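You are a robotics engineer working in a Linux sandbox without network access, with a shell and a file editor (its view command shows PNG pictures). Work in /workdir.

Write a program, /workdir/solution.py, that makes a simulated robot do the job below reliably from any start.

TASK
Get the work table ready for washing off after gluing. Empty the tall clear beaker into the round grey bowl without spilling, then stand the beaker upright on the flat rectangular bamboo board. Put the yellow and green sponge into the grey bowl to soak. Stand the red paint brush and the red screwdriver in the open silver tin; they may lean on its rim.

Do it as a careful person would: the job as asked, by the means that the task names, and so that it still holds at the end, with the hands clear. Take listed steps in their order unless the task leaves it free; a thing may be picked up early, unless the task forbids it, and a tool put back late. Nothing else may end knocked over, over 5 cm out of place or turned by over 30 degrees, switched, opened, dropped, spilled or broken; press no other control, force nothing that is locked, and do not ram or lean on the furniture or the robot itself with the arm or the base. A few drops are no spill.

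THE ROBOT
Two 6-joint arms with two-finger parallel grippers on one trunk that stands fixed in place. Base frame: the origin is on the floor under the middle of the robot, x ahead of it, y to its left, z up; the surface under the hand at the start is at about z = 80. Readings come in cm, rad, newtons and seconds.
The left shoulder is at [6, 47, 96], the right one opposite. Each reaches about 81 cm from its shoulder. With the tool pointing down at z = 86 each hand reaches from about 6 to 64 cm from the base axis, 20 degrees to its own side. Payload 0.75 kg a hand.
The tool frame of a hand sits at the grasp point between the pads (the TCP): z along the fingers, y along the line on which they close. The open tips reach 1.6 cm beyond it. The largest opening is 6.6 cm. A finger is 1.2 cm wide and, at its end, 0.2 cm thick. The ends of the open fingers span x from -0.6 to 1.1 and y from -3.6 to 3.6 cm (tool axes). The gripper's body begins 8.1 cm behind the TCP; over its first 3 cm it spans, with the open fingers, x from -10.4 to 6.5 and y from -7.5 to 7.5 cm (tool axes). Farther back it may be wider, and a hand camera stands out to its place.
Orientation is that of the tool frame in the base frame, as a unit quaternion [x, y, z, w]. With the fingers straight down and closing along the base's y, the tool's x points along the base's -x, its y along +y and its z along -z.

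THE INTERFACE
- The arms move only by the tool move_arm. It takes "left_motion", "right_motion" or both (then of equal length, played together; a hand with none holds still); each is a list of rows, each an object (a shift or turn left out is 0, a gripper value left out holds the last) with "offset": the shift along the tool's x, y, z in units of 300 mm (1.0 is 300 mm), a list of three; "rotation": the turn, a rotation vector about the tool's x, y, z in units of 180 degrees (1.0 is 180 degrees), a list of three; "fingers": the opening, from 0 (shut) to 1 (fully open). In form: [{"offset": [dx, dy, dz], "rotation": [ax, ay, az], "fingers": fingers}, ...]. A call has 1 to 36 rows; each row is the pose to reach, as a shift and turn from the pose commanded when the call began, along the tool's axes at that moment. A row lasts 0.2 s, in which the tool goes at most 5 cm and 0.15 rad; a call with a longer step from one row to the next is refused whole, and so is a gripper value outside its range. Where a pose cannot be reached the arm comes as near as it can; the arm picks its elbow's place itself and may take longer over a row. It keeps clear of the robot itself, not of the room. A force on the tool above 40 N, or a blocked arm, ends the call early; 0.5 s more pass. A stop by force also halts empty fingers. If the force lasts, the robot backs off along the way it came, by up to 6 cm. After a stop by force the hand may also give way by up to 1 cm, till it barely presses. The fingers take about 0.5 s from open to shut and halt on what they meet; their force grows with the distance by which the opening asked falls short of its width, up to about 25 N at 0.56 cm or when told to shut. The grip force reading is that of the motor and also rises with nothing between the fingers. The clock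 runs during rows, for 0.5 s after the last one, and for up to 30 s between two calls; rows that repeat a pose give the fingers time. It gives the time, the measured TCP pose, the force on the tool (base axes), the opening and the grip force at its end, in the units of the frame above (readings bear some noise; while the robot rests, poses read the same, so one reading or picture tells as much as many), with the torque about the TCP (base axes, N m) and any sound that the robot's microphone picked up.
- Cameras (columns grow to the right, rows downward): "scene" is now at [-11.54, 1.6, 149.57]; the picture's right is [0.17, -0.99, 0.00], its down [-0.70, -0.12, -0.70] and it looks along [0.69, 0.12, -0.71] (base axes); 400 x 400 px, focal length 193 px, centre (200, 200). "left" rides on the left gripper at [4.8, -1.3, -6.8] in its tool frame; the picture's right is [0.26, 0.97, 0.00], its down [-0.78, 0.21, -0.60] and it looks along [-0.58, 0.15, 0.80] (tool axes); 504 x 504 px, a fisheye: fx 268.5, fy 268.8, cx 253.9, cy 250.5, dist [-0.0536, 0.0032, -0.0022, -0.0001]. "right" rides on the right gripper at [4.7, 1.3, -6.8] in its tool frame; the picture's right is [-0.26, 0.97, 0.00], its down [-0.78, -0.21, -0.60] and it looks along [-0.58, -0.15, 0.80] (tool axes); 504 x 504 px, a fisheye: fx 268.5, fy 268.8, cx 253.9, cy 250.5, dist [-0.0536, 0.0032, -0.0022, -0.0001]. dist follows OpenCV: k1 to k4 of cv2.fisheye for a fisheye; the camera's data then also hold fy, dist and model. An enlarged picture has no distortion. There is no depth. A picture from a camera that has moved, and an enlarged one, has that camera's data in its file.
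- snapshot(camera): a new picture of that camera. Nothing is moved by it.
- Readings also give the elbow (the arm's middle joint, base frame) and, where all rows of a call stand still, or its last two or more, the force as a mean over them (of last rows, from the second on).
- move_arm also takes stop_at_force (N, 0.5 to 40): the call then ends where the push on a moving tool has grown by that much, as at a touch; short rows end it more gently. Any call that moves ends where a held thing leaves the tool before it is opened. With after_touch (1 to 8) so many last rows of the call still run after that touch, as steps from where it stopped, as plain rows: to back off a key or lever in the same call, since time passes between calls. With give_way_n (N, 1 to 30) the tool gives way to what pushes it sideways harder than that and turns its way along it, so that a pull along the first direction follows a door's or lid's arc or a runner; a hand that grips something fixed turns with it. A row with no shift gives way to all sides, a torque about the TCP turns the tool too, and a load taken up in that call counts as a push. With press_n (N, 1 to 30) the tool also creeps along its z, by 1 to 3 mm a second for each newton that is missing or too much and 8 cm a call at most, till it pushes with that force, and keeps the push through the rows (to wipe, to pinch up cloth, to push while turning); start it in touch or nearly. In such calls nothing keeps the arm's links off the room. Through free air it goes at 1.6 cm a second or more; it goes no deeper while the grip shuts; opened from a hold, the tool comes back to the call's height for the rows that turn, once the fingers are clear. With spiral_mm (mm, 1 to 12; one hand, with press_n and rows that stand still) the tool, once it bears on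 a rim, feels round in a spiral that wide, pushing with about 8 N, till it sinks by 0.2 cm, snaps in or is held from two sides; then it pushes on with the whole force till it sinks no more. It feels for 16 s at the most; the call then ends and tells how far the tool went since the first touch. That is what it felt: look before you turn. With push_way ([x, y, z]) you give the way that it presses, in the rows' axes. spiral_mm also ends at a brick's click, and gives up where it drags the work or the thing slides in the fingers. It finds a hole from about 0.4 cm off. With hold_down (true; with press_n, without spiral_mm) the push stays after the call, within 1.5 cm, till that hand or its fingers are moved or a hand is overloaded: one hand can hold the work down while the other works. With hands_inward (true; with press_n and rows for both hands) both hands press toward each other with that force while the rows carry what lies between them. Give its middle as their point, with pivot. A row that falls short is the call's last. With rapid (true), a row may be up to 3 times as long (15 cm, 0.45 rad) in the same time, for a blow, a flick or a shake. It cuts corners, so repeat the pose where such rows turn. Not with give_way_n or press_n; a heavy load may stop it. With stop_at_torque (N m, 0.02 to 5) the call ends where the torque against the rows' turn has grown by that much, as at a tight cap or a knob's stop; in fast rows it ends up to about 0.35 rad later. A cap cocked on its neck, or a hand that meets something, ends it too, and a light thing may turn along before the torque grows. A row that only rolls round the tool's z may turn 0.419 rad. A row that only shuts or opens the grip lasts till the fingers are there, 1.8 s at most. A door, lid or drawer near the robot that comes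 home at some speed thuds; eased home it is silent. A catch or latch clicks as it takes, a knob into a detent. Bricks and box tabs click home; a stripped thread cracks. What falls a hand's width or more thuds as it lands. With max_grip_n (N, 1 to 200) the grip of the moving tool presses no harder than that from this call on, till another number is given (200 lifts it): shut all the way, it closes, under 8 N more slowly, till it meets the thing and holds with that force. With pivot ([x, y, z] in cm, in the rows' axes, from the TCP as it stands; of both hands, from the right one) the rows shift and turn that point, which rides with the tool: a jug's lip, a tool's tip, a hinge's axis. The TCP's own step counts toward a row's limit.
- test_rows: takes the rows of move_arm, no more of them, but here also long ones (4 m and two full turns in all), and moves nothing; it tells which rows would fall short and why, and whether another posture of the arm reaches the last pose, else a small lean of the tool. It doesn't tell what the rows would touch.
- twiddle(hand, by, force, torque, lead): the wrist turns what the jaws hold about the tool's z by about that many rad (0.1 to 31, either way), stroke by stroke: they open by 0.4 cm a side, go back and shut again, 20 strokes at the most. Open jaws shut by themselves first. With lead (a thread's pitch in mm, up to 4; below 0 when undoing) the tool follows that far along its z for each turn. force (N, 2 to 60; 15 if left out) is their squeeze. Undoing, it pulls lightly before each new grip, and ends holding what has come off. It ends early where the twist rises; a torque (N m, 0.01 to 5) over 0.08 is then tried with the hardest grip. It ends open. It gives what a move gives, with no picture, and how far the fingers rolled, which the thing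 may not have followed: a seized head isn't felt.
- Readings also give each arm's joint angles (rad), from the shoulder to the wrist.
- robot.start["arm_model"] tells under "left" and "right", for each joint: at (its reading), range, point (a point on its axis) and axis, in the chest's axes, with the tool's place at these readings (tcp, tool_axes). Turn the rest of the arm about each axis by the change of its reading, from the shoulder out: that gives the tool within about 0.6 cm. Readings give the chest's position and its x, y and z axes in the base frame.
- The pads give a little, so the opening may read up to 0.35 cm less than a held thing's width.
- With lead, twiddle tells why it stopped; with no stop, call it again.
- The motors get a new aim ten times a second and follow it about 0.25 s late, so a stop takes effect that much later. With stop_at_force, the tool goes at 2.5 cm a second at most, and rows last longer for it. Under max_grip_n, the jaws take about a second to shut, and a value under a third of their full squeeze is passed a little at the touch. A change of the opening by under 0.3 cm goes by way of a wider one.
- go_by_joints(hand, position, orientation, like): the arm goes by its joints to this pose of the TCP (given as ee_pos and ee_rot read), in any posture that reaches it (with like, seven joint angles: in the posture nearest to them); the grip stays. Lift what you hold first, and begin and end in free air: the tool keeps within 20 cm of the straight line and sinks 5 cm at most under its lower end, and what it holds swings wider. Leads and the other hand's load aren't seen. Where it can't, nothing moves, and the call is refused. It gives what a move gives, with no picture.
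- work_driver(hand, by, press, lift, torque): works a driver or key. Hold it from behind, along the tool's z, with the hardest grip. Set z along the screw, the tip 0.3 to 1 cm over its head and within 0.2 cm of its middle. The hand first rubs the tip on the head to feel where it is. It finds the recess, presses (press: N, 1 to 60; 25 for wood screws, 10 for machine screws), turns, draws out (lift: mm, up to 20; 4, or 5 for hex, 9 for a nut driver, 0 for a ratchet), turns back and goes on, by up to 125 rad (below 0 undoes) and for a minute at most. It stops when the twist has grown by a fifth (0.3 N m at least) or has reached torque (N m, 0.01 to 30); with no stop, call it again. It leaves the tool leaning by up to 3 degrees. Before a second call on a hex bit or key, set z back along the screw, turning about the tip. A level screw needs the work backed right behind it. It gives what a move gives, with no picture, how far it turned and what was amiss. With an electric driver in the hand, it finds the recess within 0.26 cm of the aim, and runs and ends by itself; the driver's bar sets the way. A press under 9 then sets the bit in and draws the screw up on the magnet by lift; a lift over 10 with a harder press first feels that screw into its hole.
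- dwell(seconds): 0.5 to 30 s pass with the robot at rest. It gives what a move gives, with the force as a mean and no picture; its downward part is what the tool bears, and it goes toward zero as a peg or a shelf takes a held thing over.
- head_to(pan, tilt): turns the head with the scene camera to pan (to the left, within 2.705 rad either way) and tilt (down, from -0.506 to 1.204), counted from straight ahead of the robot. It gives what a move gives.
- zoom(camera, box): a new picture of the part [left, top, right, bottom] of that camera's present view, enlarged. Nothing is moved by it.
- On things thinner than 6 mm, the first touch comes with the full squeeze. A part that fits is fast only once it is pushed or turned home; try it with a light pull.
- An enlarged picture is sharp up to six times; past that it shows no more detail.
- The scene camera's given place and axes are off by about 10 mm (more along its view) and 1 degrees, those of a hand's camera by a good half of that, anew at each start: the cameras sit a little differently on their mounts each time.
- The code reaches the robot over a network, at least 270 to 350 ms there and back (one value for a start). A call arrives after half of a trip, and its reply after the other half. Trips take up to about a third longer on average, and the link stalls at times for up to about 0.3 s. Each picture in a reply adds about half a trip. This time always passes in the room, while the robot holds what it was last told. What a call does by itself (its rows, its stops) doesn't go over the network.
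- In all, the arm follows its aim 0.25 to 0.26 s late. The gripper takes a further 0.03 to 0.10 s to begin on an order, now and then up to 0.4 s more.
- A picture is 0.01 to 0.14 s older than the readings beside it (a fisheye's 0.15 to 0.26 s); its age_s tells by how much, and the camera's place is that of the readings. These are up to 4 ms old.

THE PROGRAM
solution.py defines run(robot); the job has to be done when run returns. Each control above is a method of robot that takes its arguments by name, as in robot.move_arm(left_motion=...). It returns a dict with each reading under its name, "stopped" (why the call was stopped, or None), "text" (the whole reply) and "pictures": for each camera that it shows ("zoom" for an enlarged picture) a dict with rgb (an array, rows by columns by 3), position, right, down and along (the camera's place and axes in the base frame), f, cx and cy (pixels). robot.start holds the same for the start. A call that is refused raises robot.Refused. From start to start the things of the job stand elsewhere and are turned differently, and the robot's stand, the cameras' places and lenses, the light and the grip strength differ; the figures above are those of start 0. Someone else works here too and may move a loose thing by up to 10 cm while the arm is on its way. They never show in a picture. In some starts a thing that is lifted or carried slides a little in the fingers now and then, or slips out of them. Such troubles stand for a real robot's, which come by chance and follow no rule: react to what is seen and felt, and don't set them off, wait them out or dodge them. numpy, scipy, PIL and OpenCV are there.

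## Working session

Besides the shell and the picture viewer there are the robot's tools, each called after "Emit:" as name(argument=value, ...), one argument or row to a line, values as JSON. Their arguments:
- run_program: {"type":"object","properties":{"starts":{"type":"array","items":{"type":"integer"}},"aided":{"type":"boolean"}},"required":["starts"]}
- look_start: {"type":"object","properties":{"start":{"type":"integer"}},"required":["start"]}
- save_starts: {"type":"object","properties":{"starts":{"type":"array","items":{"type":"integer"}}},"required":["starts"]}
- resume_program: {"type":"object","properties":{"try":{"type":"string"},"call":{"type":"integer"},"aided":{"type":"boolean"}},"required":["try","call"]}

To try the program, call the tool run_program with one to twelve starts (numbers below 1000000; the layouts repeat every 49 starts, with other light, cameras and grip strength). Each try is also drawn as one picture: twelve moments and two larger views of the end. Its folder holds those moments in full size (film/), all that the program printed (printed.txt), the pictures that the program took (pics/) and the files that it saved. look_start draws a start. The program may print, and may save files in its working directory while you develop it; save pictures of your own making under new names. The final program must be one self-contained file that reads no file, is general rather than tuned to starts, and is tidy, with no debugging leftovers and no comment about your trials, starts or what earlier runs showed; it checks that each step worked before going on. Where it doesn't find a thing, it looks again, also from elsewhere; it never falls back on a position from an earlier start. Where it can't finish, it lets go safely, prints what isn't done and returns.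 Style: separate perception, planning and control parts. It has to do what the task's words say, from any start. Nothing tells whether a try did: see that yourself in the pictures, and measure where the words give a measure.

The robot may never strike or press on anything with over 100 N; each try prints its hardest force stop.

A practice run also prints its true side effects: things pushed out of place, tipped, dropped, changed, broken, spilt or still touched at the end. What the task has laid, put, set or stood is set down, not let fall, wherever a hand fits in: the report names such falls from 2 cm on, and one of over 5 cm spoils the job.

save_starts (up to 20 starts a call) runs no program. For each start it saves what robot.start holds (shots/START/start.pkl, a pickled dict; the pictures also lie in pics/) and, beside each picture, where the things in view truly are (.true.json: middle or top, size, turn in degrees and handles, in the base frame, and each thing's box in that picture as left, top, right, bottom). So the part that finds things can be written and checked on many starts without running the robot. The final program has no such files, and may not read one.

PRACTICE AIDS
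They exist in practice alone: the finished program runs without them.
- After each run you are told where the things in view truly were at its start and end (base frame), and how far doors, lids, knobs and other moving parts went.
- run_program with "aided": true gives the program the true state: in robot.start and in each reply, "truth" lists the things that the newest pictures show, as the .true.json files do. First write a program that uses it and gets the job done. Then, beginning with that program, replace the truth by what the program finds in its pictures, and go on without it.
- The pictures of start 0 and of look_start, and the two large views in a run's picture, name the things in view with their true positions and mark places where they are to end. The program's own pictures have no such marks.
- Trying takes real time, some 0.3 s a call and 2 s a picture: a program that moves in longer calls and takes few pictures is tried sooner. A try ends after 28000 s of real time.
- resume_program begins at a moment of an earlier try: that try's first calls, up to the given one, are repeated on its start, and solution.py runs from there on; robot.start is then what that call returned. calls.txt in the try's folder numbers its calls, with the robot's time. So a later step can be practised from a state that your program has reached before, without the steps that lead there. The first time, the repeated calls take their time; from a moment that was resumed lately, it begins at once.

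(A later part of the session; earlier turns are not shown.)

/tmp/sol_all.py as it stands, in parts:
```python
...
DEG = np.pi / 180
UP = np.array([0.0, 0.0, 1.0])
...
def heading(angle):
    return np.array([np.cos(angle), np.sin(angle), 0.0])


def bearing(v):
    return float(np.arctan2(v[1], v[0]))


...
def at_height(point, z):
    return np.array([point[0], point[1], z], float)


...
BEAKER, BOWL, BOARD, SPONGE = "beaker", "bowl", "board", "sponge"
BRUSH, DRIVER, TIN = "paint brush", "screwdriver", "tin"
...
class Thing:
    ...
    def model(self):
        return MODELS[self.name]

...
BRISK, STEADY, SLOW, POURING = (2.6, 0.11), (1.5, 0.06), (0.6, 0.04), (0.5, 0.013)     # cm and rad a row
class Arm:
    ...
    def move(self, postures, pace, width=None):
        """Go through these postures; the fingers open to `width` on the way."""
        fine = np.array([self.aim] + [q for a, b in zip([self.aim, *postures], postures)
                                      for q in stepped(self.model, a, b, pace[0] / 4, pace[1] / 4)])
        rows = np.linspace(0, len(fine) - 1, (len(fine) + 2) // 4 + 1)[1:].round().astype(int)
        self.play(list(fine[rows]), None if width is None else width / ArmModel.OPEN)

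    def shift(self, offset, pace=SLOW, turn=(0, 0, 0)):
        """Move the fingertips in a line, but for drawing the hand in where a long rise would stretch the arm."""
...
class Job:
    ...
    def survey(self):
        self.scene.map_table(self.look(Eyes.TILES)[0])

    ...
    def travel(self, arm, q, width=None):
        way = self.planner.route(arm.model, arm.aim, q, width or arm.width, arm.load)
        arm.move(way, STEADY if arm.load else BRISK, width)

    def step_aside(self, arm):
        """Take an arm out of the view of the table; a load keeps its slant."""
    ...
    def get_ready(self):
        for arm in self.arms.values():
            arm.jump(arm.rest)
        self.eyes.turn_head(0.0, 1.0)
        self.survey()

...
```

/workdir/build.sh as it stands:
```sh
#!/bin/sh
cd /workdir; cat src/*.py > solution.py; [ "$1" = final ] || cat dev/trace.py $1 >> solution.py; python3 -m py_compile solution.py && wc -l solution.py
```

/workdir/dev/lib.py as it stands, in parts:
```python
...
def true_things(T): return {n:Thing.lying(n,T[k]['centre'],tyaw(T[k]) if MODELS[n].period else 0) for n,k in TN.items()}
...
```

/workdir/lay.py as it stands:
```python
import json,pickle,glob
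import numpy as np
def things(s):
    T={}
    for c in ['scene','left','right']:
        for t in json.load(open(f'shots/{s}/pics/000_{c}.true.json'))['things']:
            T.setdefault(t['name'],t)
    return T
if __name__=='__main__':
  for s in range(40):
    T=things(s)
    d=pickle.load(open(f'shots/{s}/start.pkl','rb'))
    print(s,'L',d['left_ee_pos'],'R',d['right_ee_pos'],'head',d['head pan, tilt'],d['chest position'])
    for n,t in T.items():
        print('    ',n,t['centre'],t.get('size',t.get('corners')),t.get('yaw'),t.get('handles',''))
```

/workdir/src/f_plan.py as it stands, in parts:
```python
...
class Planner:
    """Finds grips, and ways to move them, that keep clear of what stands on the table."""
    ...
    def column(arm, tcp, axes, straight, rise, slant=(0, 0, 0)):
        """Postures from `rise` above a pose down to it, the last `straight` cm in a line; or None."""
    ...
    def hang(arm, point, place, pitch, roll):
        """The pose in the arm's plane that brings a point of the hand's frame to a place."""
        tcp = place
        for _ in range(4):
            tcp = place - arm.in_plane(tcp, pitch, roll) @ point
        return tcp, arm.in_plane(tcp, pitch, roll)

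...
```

```bash
cd /workdir && cat src/e_scene.py src/e_z_eyes.py dev/trace.py dev/only_sponge.py dev/only_tools.py tr.sh ctx.sh dev/sub.py dev/t5.py dev/lib.py
```

```text
@dataclass
class Scene:
    """What is known of the table: the things of the job, and where it is bare or cluttered."""
    things: dict = field(default_factory=dict)
    stowed: dict = field(default_factory=dict)      # thing -> the thing it has been put in or on
    bare: np.ndarray = None
    clutter: np.ndarray = None

    CORNER = np.array([15.0, -75.0])
    CELLS = np.dstack([*np.mgrid[15:91, -75:76], np.full((76, 151), TABLE)])
    CLUTTER_HEIGHT = 4.0

    def cell(self, points):
        index = np.clip(np.round(points[..., :2] - self.CORNER).astype(int), 0, np.array(self.bare.shape) - 1)
        return index[..., 0], index[..., 1]

    def floor(self, points):
        return TABLE + self.CLUTTER_HEIGHT * self.clutter[self.cell(points)]

    def bare_spots(self):
        return self.CELLS[::3, ::3][self.bare[::3, ::3]]

    def has_room_for(self, thing):
        skin = thing.skin()
        return self.bare[self.cell(skin)].all() and all(
            other.distance(skin).min() > 2 for other in self.things.values() if other.name != thing.name)

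    def supposing(self, thing):
        return replace(self, things={**self.things, thing.name: thing})

    def without(self, things):
        names = [thing.name for thing in things]
        return replace(self, things={name: thing for name, thing in self.things.items() if name not in names})

    def map_table(self, views):
        bare, clutter = np.zeros((2, *self.CELLS.shape[:2]), bool)
        for view in views:
            view.leave_out(self.things.values())
            pixels = view.camera.project(self.CELLS)
            seen, table = sample(view.counted, pixels) > 0, sample(view.colours["table"], pixels) > 0.5
            bare |= seen & table
            clutter |= seen & ~table
        block = np.ones((3, 3), np.uint8)
        self.bare = cv2.erode(cv2.morphologyEx(bare.view(np.uint8), cv2.MORPH_CLOSE, block), block) > 0
        self.clutter = cv2.dilate(cv2.morphologyEx((clutter & ~bare).view(np.uint8), cv2.MORPH_OPEN, block), block) > 0

    def update(self, views, held=()):
        """Find what lies on the table in these views. Gives the names of what has moved or gone."""
        changed = set()
        for name in MODELS:
            if name in self.stowed or any(thing.name == name for thing in held):
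                continue
            for view in views:
                view.leave_out([thing for thing in self.things.values() if thing.name != name] + list(held))
            old = self.things.get(name)
            new = self.follow(name, old, views)
            if new is old:
                continue
            changed.add(name)
            if new is None:
                del self.things[name]
                continue
            self.things[name] = new
            for rider, carrier in self.stowed.items():
                if carrier == name and old is not None:
                    self.things[rider] = self.things[rider].nudged(new.middle - old.middle)
        return changed

    @staticmethod
    def follow(name, old, views):
        """A thing's pose now: the old one unless the views show that it is elsewhere, or gone (None)."""
        found = max((view.search(name) for view in views), key=lambda sighting: sighting.score)
        if old is None:
            return found.thing if found.sure else None
        there = max((view.compare(old) for view in views), key=lambda sighting: sighting.seen)
        gone = there.seen > 0.45 and there.match < MODELS[name].least_match - 0.15
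        elsewhere = (found.sure and np.linalg.norm(found.thing.middle - old.middle) < 14
                     and found.thing.apart_from(old) > 0.5 and found.score > there.score + 0.08
                     and (found.match > there.match + 0.08 or there.seen < 0.2))
        if not gone and not elsewhere:
            return old
        return found.thing if found.sure and found.seen > 0.6 else None


class Eyes:
    """Takes the pictures, and turns them into views in which the robot's own arms are masked."""
    TILES = [(49.0, y, TABLE) for y in (45, 15, -15, -45)]

    def __init__(self, robot, arms):
        self.robot = robot
        self.arms = arms
        self.wide = self.fix = self.cast = None
        self.first_pose = {arm.side: (arm.tcp, arm.axes) for arm in arms}
        self.hand_pictures = {arm.side: [robot.start["pictures"][arm.side]] for arm in arms}

    def turn_head(self, pan, tilt):
        self.robot.head_to(pan=pan, tilt=tilt)
        self.wide = Camera(self.robot.snapshot(camera="scene")["pictures"]["scene"])
        self.fix = calibrate_head({arm.side: self.zoom((2, 40 * arm.model.mirror, 83), 0.33) for arm in self.arms})

    def enlarge(self, camera, whole, pixel, half):
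        u, v = np.clip(pixel, half, np.array(whole["rgb"].shape[1::-1]) - half).astype(int).tolist()
        return self.robot.zoom(camera=camera, box=[u - half, v - half, u + half, v + half])["pictures"]["zoom"]

    def zoom(self, point, spread):
        return self.enlarge("scene", self.wide.picture, self.wide.project(point), int(spread * self.wide.focal[0]))

    @staticmethod
    def masked(view, arms):
        for arm in arms:
            middles, radii = arm.model.balls(arm.q, arm.width)
            view.block(middles, 1.25 * radii + 0.7)
        return view

    def head_views(self, points, spread=0.25):
        pictures = [self.zoom(point, spread) for point in points]
        if self.cast is None:
            self.cast = colour_cast([picture["rgb"] for picture in pictures])
        return [self.masked(View(Camera(picture, self.fix), self.cast), self.arms) for picture in pictures]

    def hand_view(self, arm):
        """The view between a hand's fully open fingers, true to their tips; None if these aren't made out."""
        picture = self.robot.snapshot(camera=arm.side)["pictures"][arm.side]
        self.hand_pictures[arm.side].append(picture)
        found = calibrate_hand(self.hand_pictures[arm.side], arm.tcp, arm.axes)
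        if found is None:
            return None
        view = View(Camera(picture, found[0]), colour_cast([picture["rgb"]]))
        view.unblocked[found[1]] = 0
        return view

    def side_views(self, arm, point, landmark):
        """A hand camera's enlarged view of a point, turned true by a known thing in it; none if that isn't seen."""
        mount = self.hand_pictures[arm.side][0]
        tcp, axes = self.first_pose[arm.side]
        pixel = Camera(mount).project(tcp + axes @ arm.axes.T @ (point - arm.tcp))
        picture = self.enlarge(arm.side, mount, pixel, 115)
        view = self.masked(View(Camera(picture), colour_cast([picture["rgb"]])), [arm])

        def sighting(change):
            view.camera = Camera(picture, np.array([0, 0, *change]))
            return view.compare(landmark)

        start = max((np.array([0, x, y, 0]) * DEG for x, y in product(np.arange(-9, 10, 1.5), repeat=2)),
                    key=lambda change: sighting(change).score)
        best = start + climb(lambda change: sighting(start + change).score, [0.8, DEG, DEG, 3 * DEG], 5)
        if sighting(best).score < 0.6:
            return []
        return [self.masked(view, [other for other in self.arms if other is not arm])]


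def sight_near(view, thing, shift, turn):
    """The best sighting of a thing free in space, which is likely within `shift` and `turn` of its pose."""
    spread = np.concatenate([shift, turn])

    def moved(change):
        return thing.nudged(thing.axes @ change[:3], thing.axes @ change[3:])

    def score(change):
        return view.compare(moved(change)).score - 0.004 * np.log1p((change / spread) ** 2).sum()

    return view.compare(moved(climb(score, spread, 5)))


def compare_in(views, thing):
    """One sighting from several views, each counting as far as it shows the thing."""
    sightings = [view.compare(thing) for view in views]
    seen = sum(sighting.seen for sighting in sightings)
    return Sighting(thing, sum(s.match * s.seen for s in sightings) / (seen + 1e-6), seen / len(views))


def sight_held(views, load, tcp, axes):
    """Where a held tool is: the hand is not quite where it reads, and the tool may have slid or swung."""
    spread = np.array([0.9, 0.9, 0.5, 3 * DEG, 6 * DEG, 4 * DEG])

    def moved(change):
        turn = turn_of(change[3:])
        return Thing(load.name, turn @ load.middle + change[:3], turn @ load.axes).in_room(tcp, axes)

    def score(change):
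        return compare_in(views, moved(change)).score - 0.008 * np.log1p((change / spread) ** 2).sum()

    starts = [max((np.array([slide, aside, 0, 0, swing * DEG, 0])
                   for slide, swing in product((-1.2, 0, 1.2), range(-36, 37, 6))), key=score)
              for aside in (-1.5, -0.5, 0.5, 1.5)]
    ends = [start + climb(lambda change: score(start + change), spread, 4) for start in starts]
    return compare_in(views, moved(max(ends, key=score)))


def sight_in_tin(views, name, tin):
    """The best sighting of a tool that stands on the tin's floor and leans on its rim."""
    length, _, thickness = MODELS[name].size

    def standing(toward, back, aside, spin):
        foot = at_height(tin.middle + rot_z(toward) @ np.clip([-back, aside, 0], -3.2, 3.2), TABLE + 0.2)
        rest = at_height(tin.middle + heading(toward) * (tin.half[0] - 0.4 - thickness / 2), tin.top)
        way = unit(rest - foot)
        axes = rot_z(bearing(way)) @ rot_y(np.pi / 2 + np.arccos(way[2])) @ rot_x(spin)
        return compare_in(views, Thing(name, foot + way * length / 2, axes))

    starts = product(np.arange(0, 360, 15) * DEG, (-1.5, 0, 1.5, 3), (0,), (0, np.pi / 2))
    starts = sorted(map(np.array, starts), key=lambda start: -standing(*start).score)[:4]
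    return max((standing(*start + climb(lambda change: standing(*start + change).score, [0.15, 0.8, 0.8, 0.4], 3))
                for start in starts), key=lambda sighting: sighting.score)


def share_of_bowl(view, bowl):
    """How much of the bowl's opening shows the sponge's colours."""
    radius, _, rim = bowl.half
    opening = np.zeros_like(view.unblocked)
    paint(opening, view.camera.project(bowl.place(drum(rim, radius, rim, radius))), 1)
    opening &= view.unblocked
    sponge = np.max([view.colours[colour] for colour in ("green", "yellow", "sodden")], axis=0)
    return (sponge * opening).sum() / (np.count_nonzero(opening) + 1)


def paling_by(view, beaker, board):
    """How much paler the board is seen through the empty beaker, if that stands there, than beside it."""
    top, through = np.zeros((2, *view.unblocked.shape), np.uint8)
    paint(top, view.camera.project(board.place(slab(19, 13, 0.95, 0.95, 0.1))), 1)
    paint(through, view.camera.project(beaker.skin()), 1)
    top &= view.unblocked
    tints = [view.colours["tint"][(top > 0) & (through == inside)] for inside in (1, 0)]
    return 1 - np.median(tints[0]) / np.median(tints[1]) if min(map(len, tints)) > 100 else 0.0


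# ---------------- development trace (not part of the final program) ----------------
import sys as _sys, time as _time
np.set_printoptions(precision=2, suppress=True, linewidth=200)
_L = open("trace.txt", "w")
def _say(*a): print(*a, file=_L, flush=True)
_N = [0]; _T = {}; _W = [None]
_TN={BEAKER:'tall plastic beaker',BOWL:'grey water bowl',BOARD:'bamboo panel',SPONGE:'sponge',BRUSH:'paint brush',TIN:'brush tin',DRIVER:'red screwdriver'}
def _true(n):
    t=_T.get(_TN[n]); return t and (t['centre'],t.get('yaw'),t.get('tilt'),t.get('foot_top_z'))
def _tiperr(th):
    t=_T.get(_TN[th.name])
    if not t or th.name not in (BRUSH, DRIVER): return ''
    d=rot_z(t['yaw']*DEG)@rot_y(min(t['tilt'],180-t['tilt'])*DEG)[:,0]
    return 'err mid %s tip %s'%((th.middle-t['centre']).round(1),(th.place([th.half[0],0,0])-t['centre']-d*th.half[0]).round(1))
def _draw(view, things, tag):
    im = view.camera.rgb[..., ::-1].copy(); im[..., 0][view.unblocked == 0] |= 64
    for t in things:
        for c, p in t.model.parts:
            cv2.polylines(im, [cv2.convexHull(np.round(np.clip(view.camera.project(t.place(p)), -4000, 4000) * 16).astype(np.int32))], True, (255, 255, 0), 1, cv2.LINE_AA, 4)
    _N[0] += 1; cv2.imwrite("v%02d_%s.jpg" % (_N[0], tag), im); return "v%02d" % _N[0]
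def _wrap(owner, name, after, before=None):
    get = owner.get if isinstance(owner, dict) else lambda n: getattr(owner, n)
    old = get(name)
    def new(*a, **k):
        if before: before(*a, **k)
        r = old(*a, **k)
        if after: after(r, *a, **k)
        return r
    owner.__setitem__(name, new) if isinstance(owner, dict) else setattr(owner, name, new)
def _stack():
    f, out = _sys._getframe(2), []
    while f and f.f_code.co_name != "attempt":
        if f.f_code.co_name not in ("new", "play", "<lambda>", "check"): out.append(f.f_code.co_name)
        f = f.f_back
    return "<".join(out[:3])
def _chk(s, r, *a):
    s.read(r); p, R = s.aimed
    _T.update({t['name']: t for t in r.get('truth') or []})
    extra = [l for l in r['text'].split('\n') if not l.startswith(('left_', 'right_', 'chest', 'head', 'clock', 'left joints', 'right joints'))]
    _say("  m", s.side[0], r['clock'], _stack(), p.round(1), 'err', (s.tcp - p).round(2), 'F', np.round(r[s.side + '_wrist_force']), 'w', s.width, r[s.side + '_grasp_force'], 'sp %.1f' % s.model.span(s.tcp, s.axes), 'STOP ' + r['stopped'][:60] if r['stopped'] else '', [e for e in extra if not e.startswith('stop')] or '', _W[0] and _true(_W[0]) or '')
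_wrap(Arm, "arrived", None, _chk)
def _upd(r, s, views, held=()):
    _say("look", _stack(), [_draw(v, list(s.things.values()) + list(held), "look") for v in views][0], [(n, s.things[n].middle.round(1).tolist(), round(s.things[n].yaw / DEG)) if n in s.things else (n, None) for n in r] or '')
    for t in held: _T and _say("   held", t.name, t.middle, _true(t.name))
_wrap(Scene, "update", _upd)
def _sight(tag):
    def f(r, view, *a): _say(tag, [_draw(v, [r.thing], tag) for v in (view if isinstance(view, list) else [view])], r.thing.name, 'match %.2f seen %.2f' % (r.match, r.seen), r.thing.middle.round(1), 'tilt %.0f' % (np.arccos(r.thing.axes[2, 2] if tag == 'near' else -r.thing.axes[2, 0]) / DEG), ('tip shift', r.thing.place([7,0,0]) - a[0].in_room(*a[1:]).place([7,0,0])) if tag == 'held' else '', _tiperr(r.thing))
    return f
for _n, _t in (("sight_near", "near"), ("sight_held", "held"), ("sight_in_tin", "tin")): _wrap(globals(), _n, _sight(_t))
for _n in ("share_of_bowl", "paling_by"): _wrap(globals(), _n, lambda r, *a, n=_n: _say(n, round(float(r), 2)))
_wrap(globals(), "calibrate_head", lambda r, *a: np.save("fix.npy", r))
_wrap(globals(), "calibrate_hand", lambda r, *a: r is None and _say("no hand calibration"))
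_wrap(Arm, "touch_down", lambda r, s, d: _say("touch", r, s.tcp[2], s.load and round(s.held.skin()[:, 2].min(), 2)))
_wrap(Job, "pick_up", None, lambda s, t, p: _W.__setitem__(0, t.name) or _say("PICK", t.name, p.arm.side, 'cost %.1f' % p.cost, 'lean', (np.arcsin(p.arm.pose(p.postures[-1])[1][2, :2]) / DEG).round()))
_wrap(Trouble, "__init__", lambda r, s, m: _say("TROUBLE", m))
class _Spy:
    def __init__(s, r): s._r = r
    def __getattr__(s, n):
        v = getattr(s._r, n)
        if n not in ("zoom", "snapshot"): return v
        def call(**k):
            r = v(**k); _T.update({t['name']: t for t in r.get('truth') or []}); return r
        return call
_run = run
def run(robot):
    import resource; resource.setrlimit(resource.RLIMIT_CPU, (400, 400))
    _run(_Spy(robot)); _say("cpu", round(_time.process_time()))

Job.stand_tool = lambda s, n: None

_S=[]
def _snap(r, s, *a, **k):
    if _sys._getframe(2).f_code.co_name in ("straddle", "pick_up"):
        _S.append(s.robot.snapshot(camera=s.side)["pictures"][s.side]["rgb"][40:340, 110:410, ::-1]); cv2.imwrite("seq.jpg", np.hstack(_S[-5:]))
_wrap(Arm, "shift", _snap)

Job.empty_beaker = Job.stand_beaker = Job.soak_sponge = lambda s: None
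#!/bin/sh
# compact trace: everything but moves and plain looks
for d in "$@"; do echo "== $d $(tail -1 $d/printed.txt)"; grep -v '^  m \|^   held\|^look .* v[0-9]* $\|get_ready' $d/trace.txt | sed 's/  */ /g; s/array//; s/look look<//' | cut -c1-210; done
#!/bin/sh
# ctx.sh run pattern before after [max]
grep -m${5:-99} -B$3 -A$4 "$2" runs/$1/trace.txt | sed 's/  */ /g; s/; the commanded pose is now the measured one//g; s/, None//g; s/move<//; s/\[ /[/g; s/ \]/]/g; s/ q \[[^]]*\]//; s/(the readings are from after the stop)//g' | cut -c1-${W:-190}
def sub(f,*pairs):
    f='/workdir/src/'+f;s=open(f).read()
    for a,b in zip(pairs[::2],pairs[1::2]):
        assert s.count(a)==1,(s.count(a),a)
        s=s.replace(a,b)
    open(f,'w').write(s)
def between(f,a,b,new):
    f='/workdir/src/'+f;s=open(f).read();assert s.count(a)==1,(s.count(a),a)
    i=s.index(a);j=s.index(b,i+1) if b else len(s);open(f,'w').write(s[:i]+new+s[j:])
from lib import *
from lay import things
np.set_printoptions(precision=1,suppress=True,linewidth=150)
arms=[ArmModel('left'),ArmModel('right')]
def scene_of(T):
    S=Scene(dict(T));bx=T[BOWL].middle[0];X=S.CELLS[...,0]
    S.clutter=(X>bx+2)|(X<bx-24);S.bare=~S.clutter
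    for t in T.values(): S.bare&=t.distance(S.CELLS)>1
    return S
def sp(p): return max(p.arm.span(*p.arm.pose(q)) for q in p.postures)
def lean(p): 
    R=p.arm.pose(p.postures[-1])[1];return '%s(%d,%d)%.1f s%.1f'%(p.arm.side[0],round(np.arcsin(R[2,0])/DEG),round(np.arcsin(R[2,1])/DEG),p.cost,sp(p))
def sim(S):
    P=Planner(S,arms);out=[]
    for n,use in((BEAKER,P.pour_and_stand),(SPONGE,P.into_bowl),(BRUSH,P.into_tin),(DRIVER,P.into_tin)):
        t0=time.time();p=P.pick(S.things[n],use)
        if not p:
            u2=lambda a,l:P.onto_table(a,l,use)
            p=P.pick(S.things[n],u2)
            if not p: out.append(n+' FAIL');continue
            r=u2(p.arm,p.load);S.things[n]=p.load.in_room(*p.arm.pose(r.postures[-1]));out.append('RELOC '+lean(p)+str(S.things[n].middle[:2]));p=P.pick(S.things[n],use)
        old=S.things.pop(n);S.bare|=(old.distance(S.CELLS)<=4)&~S.clutter
        u=use(p.arm,p.load);P.route(p.arm,p.postures[0],u.postures[0],2,p.load)
        if n==BEAKER: u=P.onto_board(p.arm,p.load)
        S.things[n]=p.load.in_room(*p.arm.pose(u.postures[-1]))
        if n==BRUSH:
            S.stowed[n]=TIN
            b=S.things[n];tip=b.place([8.25,0,0]);R=tipped(bearing(tip-p.arm.shoulder),8*DEG);S.things[n]=Thing(n,tip+R@(b.middle-tip),R@b.axes)
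        out.append('' if p.cost<2 else lean(p)+'>%.1f s%.1f'%(u.cost,sp(u))+(' %ds'%(time.time()-t0) if time.time()-t0>2 else ''))
    return out
if __name__=='__main__':
  for s in list(map(int,sys.argv[1:])) or range(49):
    try: T=true_things(things(s))
    except KeyError as e: print(s,'no truth',e);continue
    print(s,' | '.join(sim(scene_of(T))),flush=True)
import sys,glob;sys.path[:0]=['/workdir','/workdir/dev']
import pickle,json,time,os
from mont import mont
_s=''.join(open(f).read() for f in sorted(glob.glob('/workdir/src/*.py')))
open('/tmp/sol_all.py','w').write(_s);sys.path.insert(0,'/tmp');sys.dont_write_bytecode=True
from sol_all import *
TN={BEAKER:'tall plastic beaker',BOWL:'grey water bowl',BOARD:'bamboo panel',SPONGE:'sponge',BRUSH:'paint brush',TIN:'brush tin',DRIVER:'red screwdriver'}
def tyaw(t):
    if 'corners' in t:
        C=np.array(t['corners'])[:,:2];return bearing(max([C[1]-C[0],C[2]-C[1]],key=np.linalg.norm))
    return (t.get('yaw') or 0)*DEG
def true_things(T): return {n:Thing.lying(n,T[k]['centre'],tyaw(T[k]) if MODELS[n].period else 0) for n,k in TN.items()}
def overlay(im,cam,thing,col=(255,0,255)):
    for c,p in thing.model.parts:
        cv2.polylines(im,[cv2.convexHull(np.round(np.clip(cam.project(thing.place(p)),-4000,4000)*16).astype(np.int32))],True,col,1,cv2.LINE_AA,4)
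def pic(f):
    p=json.load(open(f[:-4]+'.json'));p['rgb']=cv2.imread(f)[...,::-1].copy();return p
```

```bash
cd /workdir/dev && cat > t10.py <<'EOF'
from t5 import *
for s in range(49):
    T=true_things(things(s))
    print(s,' '.join('%s(%.0f,%.0f%s)'%(n[:3],*T[n].middle[:2],',%.0f'%(T[n].yaw/DEG) if T[n].model.period else '') for n in (SPONGE,BOWL,BOARD,TIN,BRUSH,DRIVER)))
EOF
python3 t10.py | awk '$1==14||$1==31||$1==34||$1==2||$1==4||$1==11||$1==13||$1==38||$1==39||$1==44||$1==46||$1==20||$1==26||$1==28||$1==0'; cd ..; ./tr.sh runs/019_start14 | tail -20
```

```text
== runs/019_start14 Not done: put the sponge into the bowl; stand the paint brush in the tin; stand the screwdriver in the tin.
PICK beaker left cost 0.0 lean [-0. 0.]
touch True 91.93 81.52
paling_by 0.44
PICK sponge left cost 8.9 lean [-6. 12.]
near ['v15'] sponge match 0.98 seen 0.63 [50.8 5.7 81.9] tilt 2 
stayed<pick_up v16 [('sponge', [51.5, 5.3, 81.6], 53)]
TROUBLE the sponge is no longer between the fingers
survey<recover v17 [('sponge', [53.2, 4.2, 81.6], 50)]
TROUBLE there is no free grip on the sponge
TROUBLE there is no free grip on the sponge
TROUBLE there is no free grip on the sponge
TROUBLE there is no free grip on the sponge
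cpu 12Traceback (most recent call last):
  File "/workdir/dev/t10.py", line 3, in <module>
    T=true_things(things(s))
                  ~~~~~~^^^
  File "/workdir/lay.py", line 6, in things
    for t in json.load(open(f'shots/{s}/pics/000_{c}.true.json'))['things']:
                       ~~~~^^^^^^^^^^^^^^^^^^^^^^^^^^^^^^^^^^^^^
FileNotFoundError: [Errno 2] No such file or directory: 'shots/0/pics/000_scene.true.json'
```

```bash
cd /workdir && python3 dev/t10.py | awk '$1==14||$1==31||$1==34||$1==2||$1==4||$1==11||$1==13||$1==38||$1==39||$1==44||$1==46||$1==20||$1==26||$1==28||$1==0'; ls runs/019_start14 runs/019_start14/film; ./ctx.sh 019_start14 "^near" 1 12
```

```text
0 spo(40,20,-166) bow(55,30) boa(38,48,-96) tin(51,11) pai(45,-7,2) scr(50,-30,-86)
2 spo(55,8,-93) bow(60,25) boa(42,30,-87) tin(58,-17) pai(50,-8,-7) scr(40,-28,-139)
4 spo(56,5,-173) bow(60,25) boa(48,43,163) tin(57,-6) pai(45,-10,77) scr(57,-24,-59)
11 spo(48,-1,158) bow(55,20) boa(50,40,99) tin(54,-14) pai(43,-18,-82) scr(51,-30,64)
13 spo(52,3,163) bow(60,25) boa(54,43,-7) tin(54,-14) pai(43,2,-91) scr(45,-29,-177)
14 spo(51,6,-126) bow(60,25) boa(42,43,98) tin(56,-6) pai(46,-21,168) scr(51,-33,-127)
20 spo(46,7,-137) bow(60,25) boa(55,44,166) tin(56,-15) pai(47,-5,-5) scr(44,-29,-133)
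26 spo(50,11,-128) bow(55,30) boa(43,45,0) tin(54,-1) pai(36,-12,118) scr(52,-25,129)
28 spo(47,1,132) bow(55,30) boa(44,49,-155) tin(52,-13) pai(34,0,67) scr(43,-27,169)
31 spo(54,9,-130) bow(60,30) boa(45,47,174) tin(58,-7) pai(44,-5,30) scr(48,-20,8)
34 spo(55,-4,94) bow(60,10) boa(50,30,-30) tin(58,-31) pai(42,-19,1) scr(42,-38,170)
38 spo(52,-3,91) bow(55,20) boa(45,39,14) tin(52,-17) pai(38,-8,-112) scr(49,-29,-16)
39 spo(56,5,90) bow(60,25) boa(48,42,-3) tin(46,-2) pai(44,-21,151) scr(56,-18,-100)
44 spo(47,-1,145) bow(60,20) boa(49,38,-15) tin(57,-20) pai(42,-18,-163) scr(54,-33,41)
46 spo(55,1,96) bow(60,20) boa(58,40,84) tin(47,-12) pai(51,-22,-4) scr(44,-40,-100)
runs/019_start14:
calls.txt
film
film.png
fix.npy
pics
printed.txt
seq.jpg
solution.py
trace.txt
v01_look.jpg
v02_look.jpg
v03_look.jpg
v04_look.jpg
v05_look.jpg
v06_look.jpg
v07_look.jpg
v08_look.jpg
v09_look.jpg
v10_look.jpg
v11_look.jpg
v12_look.jpg
v13_look.jpg
v14_look.jpg
v15_near.jpg
v16_look.jpg
v17_look.jpg
v18_look.jpg
v19_look.jpg
v20_look.jpg
v21_look.jpg
v22_look.jpg
v23_look.jpg
v24_look.jpg
v25_look.jpg
v26_look.jpg
v27_look.jpg
v28_look.jpg
v29_look.jpg
v30_look.jpg
v31_look.jpg
v32_look.jpg
v33_look.jpg
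v34_look.jpg
v35_look.jpg
v36_look.jpg

runs/019_start14/film:
00_0s.png
01_6s.png
02_20s.png
03_35s.png
04_55s.png
05_69s.png
06_80s.png
07_91s.png
08_104s.png
09_118s.png
10_134s.png
11_148s.png
 m l 104.5 shift<straddle [50. 6.4 87.2] err [-0.06 -0.1 0.37] F [21. -18. -2.] w 6.59 0.0 sp 53.5 ([51.0, 5.9, 81.6])
near ['v15'] sponge match 0.98 seen 0.63 [50.8 5.7 81.9] tilt 2 
 m l 108.0 shift<straddle [50. 6.4 84.6] err [-0.12 -0.11 0.03] F [6. -4. 6.] w 6.59 0.1 sp 53.1 ([51.0, 5.9, 81.6])
 m l 110.3 shift<straddle [50.9 5.7 84.5] err [-0.17 -0.29 0.16] F [-21. 17. 1.] w 6.59 0.0 sp 54.2 ([51.5, 5.4, 81.6])
 m l 112.7 shift<straddle [51.2 5.5 83.6] err [-0.01 -0.14 0.28] F [-24. 21. 1.] w 6.59 0.1 sp 57.4 ([51.6, 5.3, 81.6])
 m l 114.2 shift<pick_up [51.2 5.5 83.1] err [0.07 -0.14 0.43] F [6. -6. 6.] w 6.59 0.1 sp 57.4 ([51.6, 5.3, 81.6])
look look<stayed<pick_up v16 [('sponge', [51.5, 5.3, 81.6], 53)]
 m l 118.4 grip<pick_up<take [51.2 5.5 83.1] err [0.09 -0.13 0.] F [10. -8. 6.] w 4.74 4.0 sp 57.4 ([51.7, 5.3, 81.6])
 m l 119.6 grip<pick_up<take [51.2 5.5 83.1] err [0.08 -0.12 -0.03] F [8. -7. 7.] w 4.74 4.0 sp 57.4 ([51.7, 5.3, 81.6])
 m l 121.8 shift<pick_up [51.2 5.5 87.3] err [0.12 -0.12 -1.47] F [-12. 11. -0.] w 3.59 0.0 sp 57.8 STOP stopped in row 7 (left hand): the held thing left the tool; ([52.7, 4.6, 82.3])
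TROUBLE the sponge is no longer between the fingers
 m l 124.3 open<recover [51.4 5.4 85.7] err [-0.09 0.04 -0.04] F [-12. 10. -5.] w 4.4 0.0 sp 57.8 ([53.3, 4.2, 81.6])
 m l 125.9 open<recover [51.4 5.4 85.7] err [-0.07 0.01 0.01] F [2. -2. -2.] w 6.59 0.0 sp 57.8 ([53.3, 4.2, 81.6])
 m l 128.8 shift<recover [50. 6.6 96.7] err [0.17 -0.06 0.68] F [12. -10. -4.] w 6.59 0.1 sp 59.0 ([53.3, 4.2, 81.6])
```

```bash
cd /workdir && python3 -c "
import cv2,numpy as np
a=cv2.imread('runs/019_start14/seq.jpg');b=cv2.imread('runs/019_start14/v16_look.jpg');c=cv2.imread('runs/019_start14/v18_look.jpg');d=cv2.imread('runs/019_start14/film/09_118s.png')
r=np.hstack([cv2.resize(x,(500,500)) for x in (b,c,d)]);cv2.imwrite('pics/a.png',np.vstack([a,r[:,:a.shape[1]]]))"
```

```text
(no output)
```

View /workdir/pics/a.png

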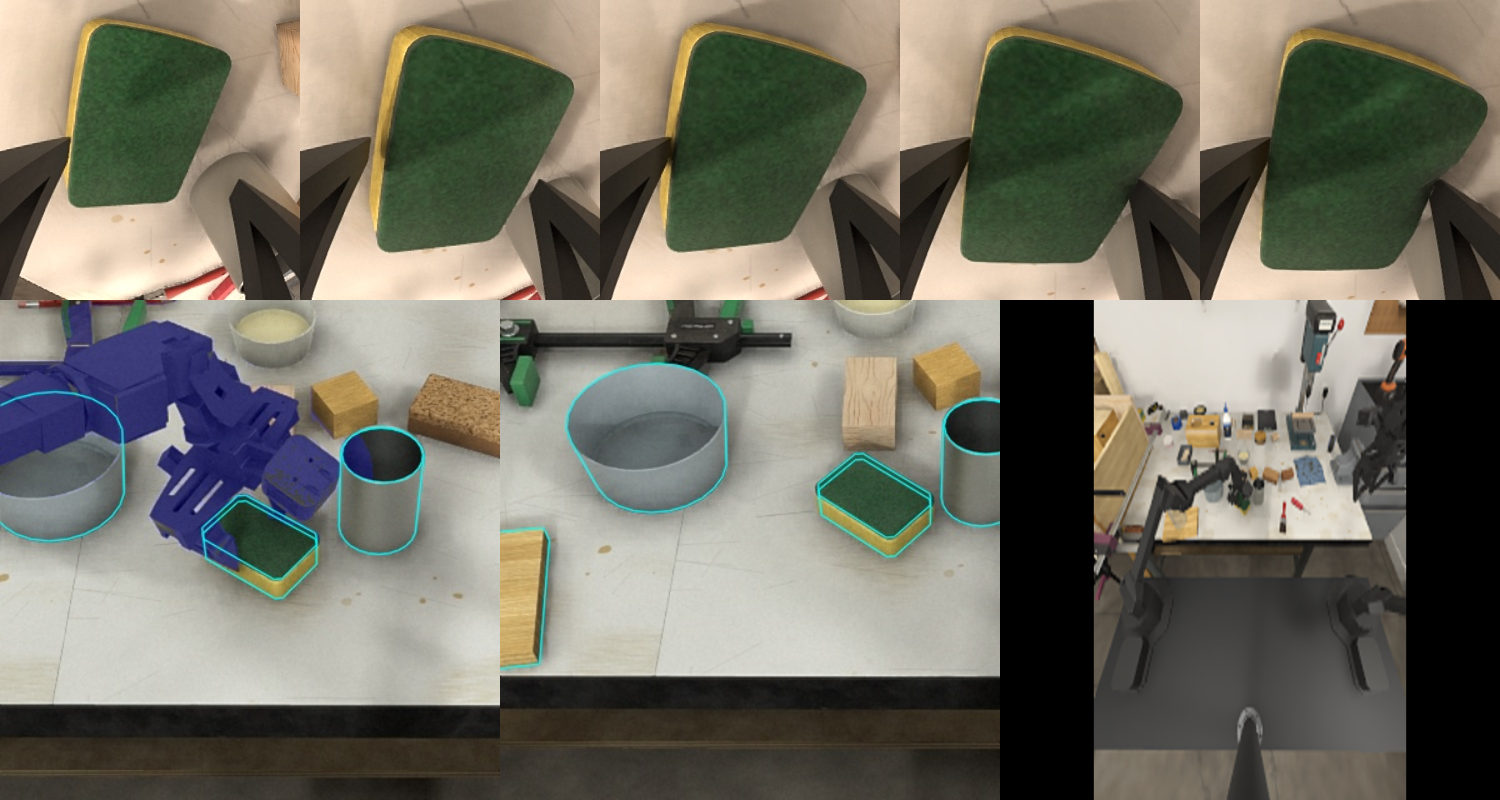

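```bash
cd /workdir && cat > dev/exp_drag.py <<'EOF'

def _run(robot):
    job = Job(robot); job.get_ready()
    arm = job.arms["left"]; _W[0] = SPONGE
    for depth, pitch in ((0.7, 30), (1.2, 30), (1.2, 10)):
        th = job.scene.things[SPONGE]
        out = heading(bearing(th.middle - arm.model.shoulder))
        tcp, axes = Planner.hang(arm.model, UP * 1.6, at_height(th.middle + 0.5 * out, th.top - depth), pitch * DEG, 0)
        col = Planner.column(arm.model, tcp, axes, 4, 11)
        job.travel(arm, col[0], 3.5)
        arm.move(col[1:], STEADY)
        _S = [robot.snapshot(camera="left")["pictures"]["left"]["rgb"][40:340, 110:410, ::-1]]
        for k in range(2):
            arm.shift(-2.5 * out)
            _S.append(robot.snapshot(camera="left")["pictures"]["left"]["rgb"][40:340, 110:410, ::-1])
        cv2.imwrite("seq%d_%d.jpg" % (depth * 10, pitch), np.hstack(_S))
        arm.shift(10 * UP, STEADY)
        job.step_aside(arm); job.survey()
EOF
./build.sh dev/exp_drag.py
```

```text
1695 solution.py
```

Emit:
run_program(
  starts=[14,34],
  aided=true,
)

```text
start 14: the program ran to its end; ended at 77 s after 49 calls; force stops 0; side effects: none; picture: runs/020_start14/film.png
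truly, at the start (base frame, cm): tall plastic beaker middle [40.6, 23.2, 86.0], turned -171.0 degrees; grey water bowl middle [60.0, 25.0, 83.0], turned -90.0 degrees; bamboo panel middle [41.9, 42.6, 80.9], turned 98.0 degrees; sponge middle [51.0, 5.9, 81.6]; paint brush middle [45.7, -21.4, 80.6], turned 168.0 degrees; brush tin middle [55.8, -5.5, 84.2], turned 170.0 degrees; grey sander stand middle [76.7, 176.6, 37.5], turned -90.0 degrees; red screwdriver middle [50.7, -33.2, 81.1], turned -127.0 degrees
truly, at the end (base frame, cm): tall plastic beaker middle [40.6, 23.2, 86.0], turned -171.0 degrees; grey water bowl middle [60.0, 25.0, 83.0], turned -90.0 degrees; bamboo panel middle [41.9, 42.6, 80.9], turned 98.0 degrees; sponge middle [48.6, 7.7, 81.6]; paint brush middle [45.7, -21.4, 80.6], turned 168.0 degrees; brush tin middle [55.8, -5.5, 84.2], turned 170.0 degrees; grey sander stand middle [76.7, 176.6, 37.5], turned -90.0 degrees; red screwdriver middle [50.7, -33.2, 81.1], turned -127.0 degrees
truly, parts that move: long trigger clamp trigger turns from 0 (shut) to 22 (open) degrees: -0 at the start, -0 to -0 on the way, -0 at the end; long trigger clamp jaw slides from 0 (shut) to 610 (open) mm: 444.8 at the start, 444.8 to 444.8 on the way, 444.8 at the end; front parallel clamp handle turns from -2880 (shut) to 2880 (open) degrees: 0 at the start, 0 to 0 on the way, 0 at the end; green trigger clamp jaw slides from 0 (shut) to 150 (open) mm: 120 at the start, 120 to 120 on the way, 120 at the end; green trigger clamp trigger turns from 0 (shut) to 22 (open) degrees: -0 at the start, -0 to -0 on the way, -0 at the end

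start 34: the program crashed; ended at 9 s after 10 calls; force stops 0; side effects: none; picture: runs/020_start34/film.png
truly, at the start (base frame, cm): tall plastic beaker middle [38.8, 1.1, 86.0], turned 96.0 degrees; grey water bowl middle [60.0, 10.0, 83.0], turned -90.0 degrees; bamboo panel middle [50.3, 29.5, 80.9], turned -30.0 degrees; sponge middle [54.9, -4.4, 81.6]; paint brush middle [42.1, -18.6, 80.6], turned 1.0 degrees; brush tin middle [57.6, -31.3, 84.2], turned 131.0 degrees; grey sander stand middle [76.7, 161.6, 37.5], turned -90.0 degrees; red screwdriver middle [41.9, -38.5, 81.1], turned 170.0 degrees
truly, at the end (base frame, cm): tall plastic beaker middle [38.8, 1.1, 86.0], turned 96.0 degrees; grey water bowl middle [60.0, 10.0, 83.0], turned -90.0 degrees; bamboo panel middle [50.3, 29.5, 80.9], turned -30.0 degrees; sponge middle [54.9, -4.4, 81.6]; paint brush middle [42.1, -18.6, 80.6], turned 1.0 degrees; brush tin middle [57.6, -31.3, 84.2], turned 131.0 degrees; grey sander stand middle [76.7, 161.6, 37.5], turned -90.0 degrees; red screwdriver middle [41.9, -38.5, 81.1], turned 170.0 degrees; long trigger clamp release button middle [31.3, 56.7, 108.1], slid to -0.0 (shut 0.0, open 0.5); long trigger clamp trigger middle [31.3, 58.7, 112.8], turned to -0.0 degrees (shut 0.0, open 22.0); long trigger clamp jaw middle [31.3, 62.9, 107.8], slid to 44.48 (shut 0.0, open 61.0); side parallel clamp release button middle [21.8, 61.5, 88.6], slid to -0.0 (shut 0.0, open 0.5); front parallel clamp handle middle [36.3, 52.7, 84.4], turned to 0.0 degrees (shut -2880.0, open 2880.0); side parallel clamp jaw middle [27.0, 62.4, 88.6], slid to 62.63 (shut 0.0, open 66.0); front parallel clamp release button middle [31.0, 57.4, 84.4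], slid to -0.0 (shut 0.0, open 0.5); short trigger clamp middle [28.4, 71.6, 84.3], turned -54.0 degrees
truly, parts that move: long trigger clamp release button slides from 0 (shut) to 5 (open) mm: -0 at the start, -0 to -0 on the way, -0 at the end; long trigger clamp trigger turns from 0 (shut) to 22 (open) degrees: -0 at the start, -0 to -0 on the way, -0 at the end; long trigger clamp jaw slides from 0 (shut) to 610 (open) mm: 444.8 at the start, 444.8 to 444.8 on the way, 444.8 at the end; side parallel clamp release button slides from 0 (shut) to 5 (open) mm: -0 at the start, -0 to -0 on the way, -0 at the end; front parallel clamp handle turns from -2880 (shut) to 2880 (open) degrees: 0 at the start, 0 to 0 on the way, 0 at the end; side parallel clamp jaw slides from 0 (shut) to 660 (open) mm: 626.3 at the start, 626.3 to 626.3 on the way, 626.3 at the end; front parallel clamp release button slides from 0 (shut) to 5 (open) mm: -0 at the start, -0 to -0 on the way, -0 at the end
Traceback (most recent call last):
  File "solution.py", line 1677, in run
    _run(_Spy(robot)); _say("cpu", round(_time.process_time()))
    ~~~~^^^^^^^^^^^^^
  File "solution.py", line 1687, in _run
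    job.travel(arm, col[0], 3.5)
                    ~~~^^^
TypeError: 'NoneType' object is not subscriptable
```

```bash
cd /workdir && ./ctx.sh 020_start14 "_run" 0 0 | grep -v "travel\|survey" | cut -c1-150; python3 -c "
import cv2,numpy as np,glob
cv2.imwrite('pics/a.png',cv2.resize(np.vstack([cv2.imread('runs/020_start14/seq%s.jpg'%k) for k in ('7_30','12_30','12_10')]),None,fx=.8,fy=.8))"
```

```text
 m l 17.2 _run<run [50.7 6.1 83.9] err [-0.09 -0.19 0.62] F [4. -2. 10.] w 3.51 0.0 sp 50.8 ([51.0, 5.9, 81.6])
 m l 19.7 shift<_run [48.9 7.8 83.9] err [0.14 -0.41 1.28] F [16. -15. -0.] w 3.51 0.0 sp 48.5 ([50.1, 6.7, 82.5])
 m l 22.0 shift<_run [47. 9.5 83.9] err [0.05 -0.34 1.03] F [13. -13. -0.] w 3.51 0.2 sp 45.9 ([48.7, 8.0, 83.1])
 m l 25.1 shift<_run [47. 9.5 93.9] err [-0.09 -0.16 0.37] F [-2. 1. -10.] w 3.51 0.1 sp 48.1 ([50.8, 5.7, 81.6])
--
 m l 39.6 _run<run [50.5 5.9 83.4] err [0.01 -0.24 0.9] F [5. -3. 12.] w 3.51 0.0 sp 50.8 ([50.9, 5.6, 81.6])
 m l 42.2 shift<_run [48.7 7.6 83.4] err [0.22 -0.54 1.58] F [16. -16. 0.] w 3.51 0.1 sp 48.5 ([50.0, 6.4, 82.3])
 m l 44.6 shift<_run [46.9 9.3 83.4] err [0.11 -0.43 1.34] F [14. -11. 1.] w 3.51 0.1 sp 45.9 ([48.6, 7.7, 83.0])
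 m l 47.5 shift<_run [46.9 9.3 93.4] err [-0.11 -0.16 0.4] F [-2. 2. -10.] w 3.51 0.1 sp 47.9 ([50.8, 5.7, 81.6])
--
 m l 62.3 _run<run [50.9 5.6 83.6] err [0.06 -0.19 0.8] F [7. -5. 11.] w 3.51 0.1 sp 58.1 ([50.9, 5.6, 81.6])
 m l 64.8 shift<_run [49.1 7.3 83.6] err [0.17 -0.31 1.22] F [23. -21. 1.] w 3.51 0.0 sp 55.6 ([49.5, 6.9, 81.8])
 m l 67.2 shift<_run [47.3 9. 83.6] err [0.31 -0.48 1.37] F [16. -15. -1.] w 3.51 0.1 sp 53.2 ([48.0, 8.2, 82.0])
 m l 70.1 shift<_run [46.9 9.2 93.6] err [-0. -0.09 0.39] F [-1. 3. -9.] w 3.51 0.1 sp 55.0 ([48.6, 7.7, 81.6])
--
```

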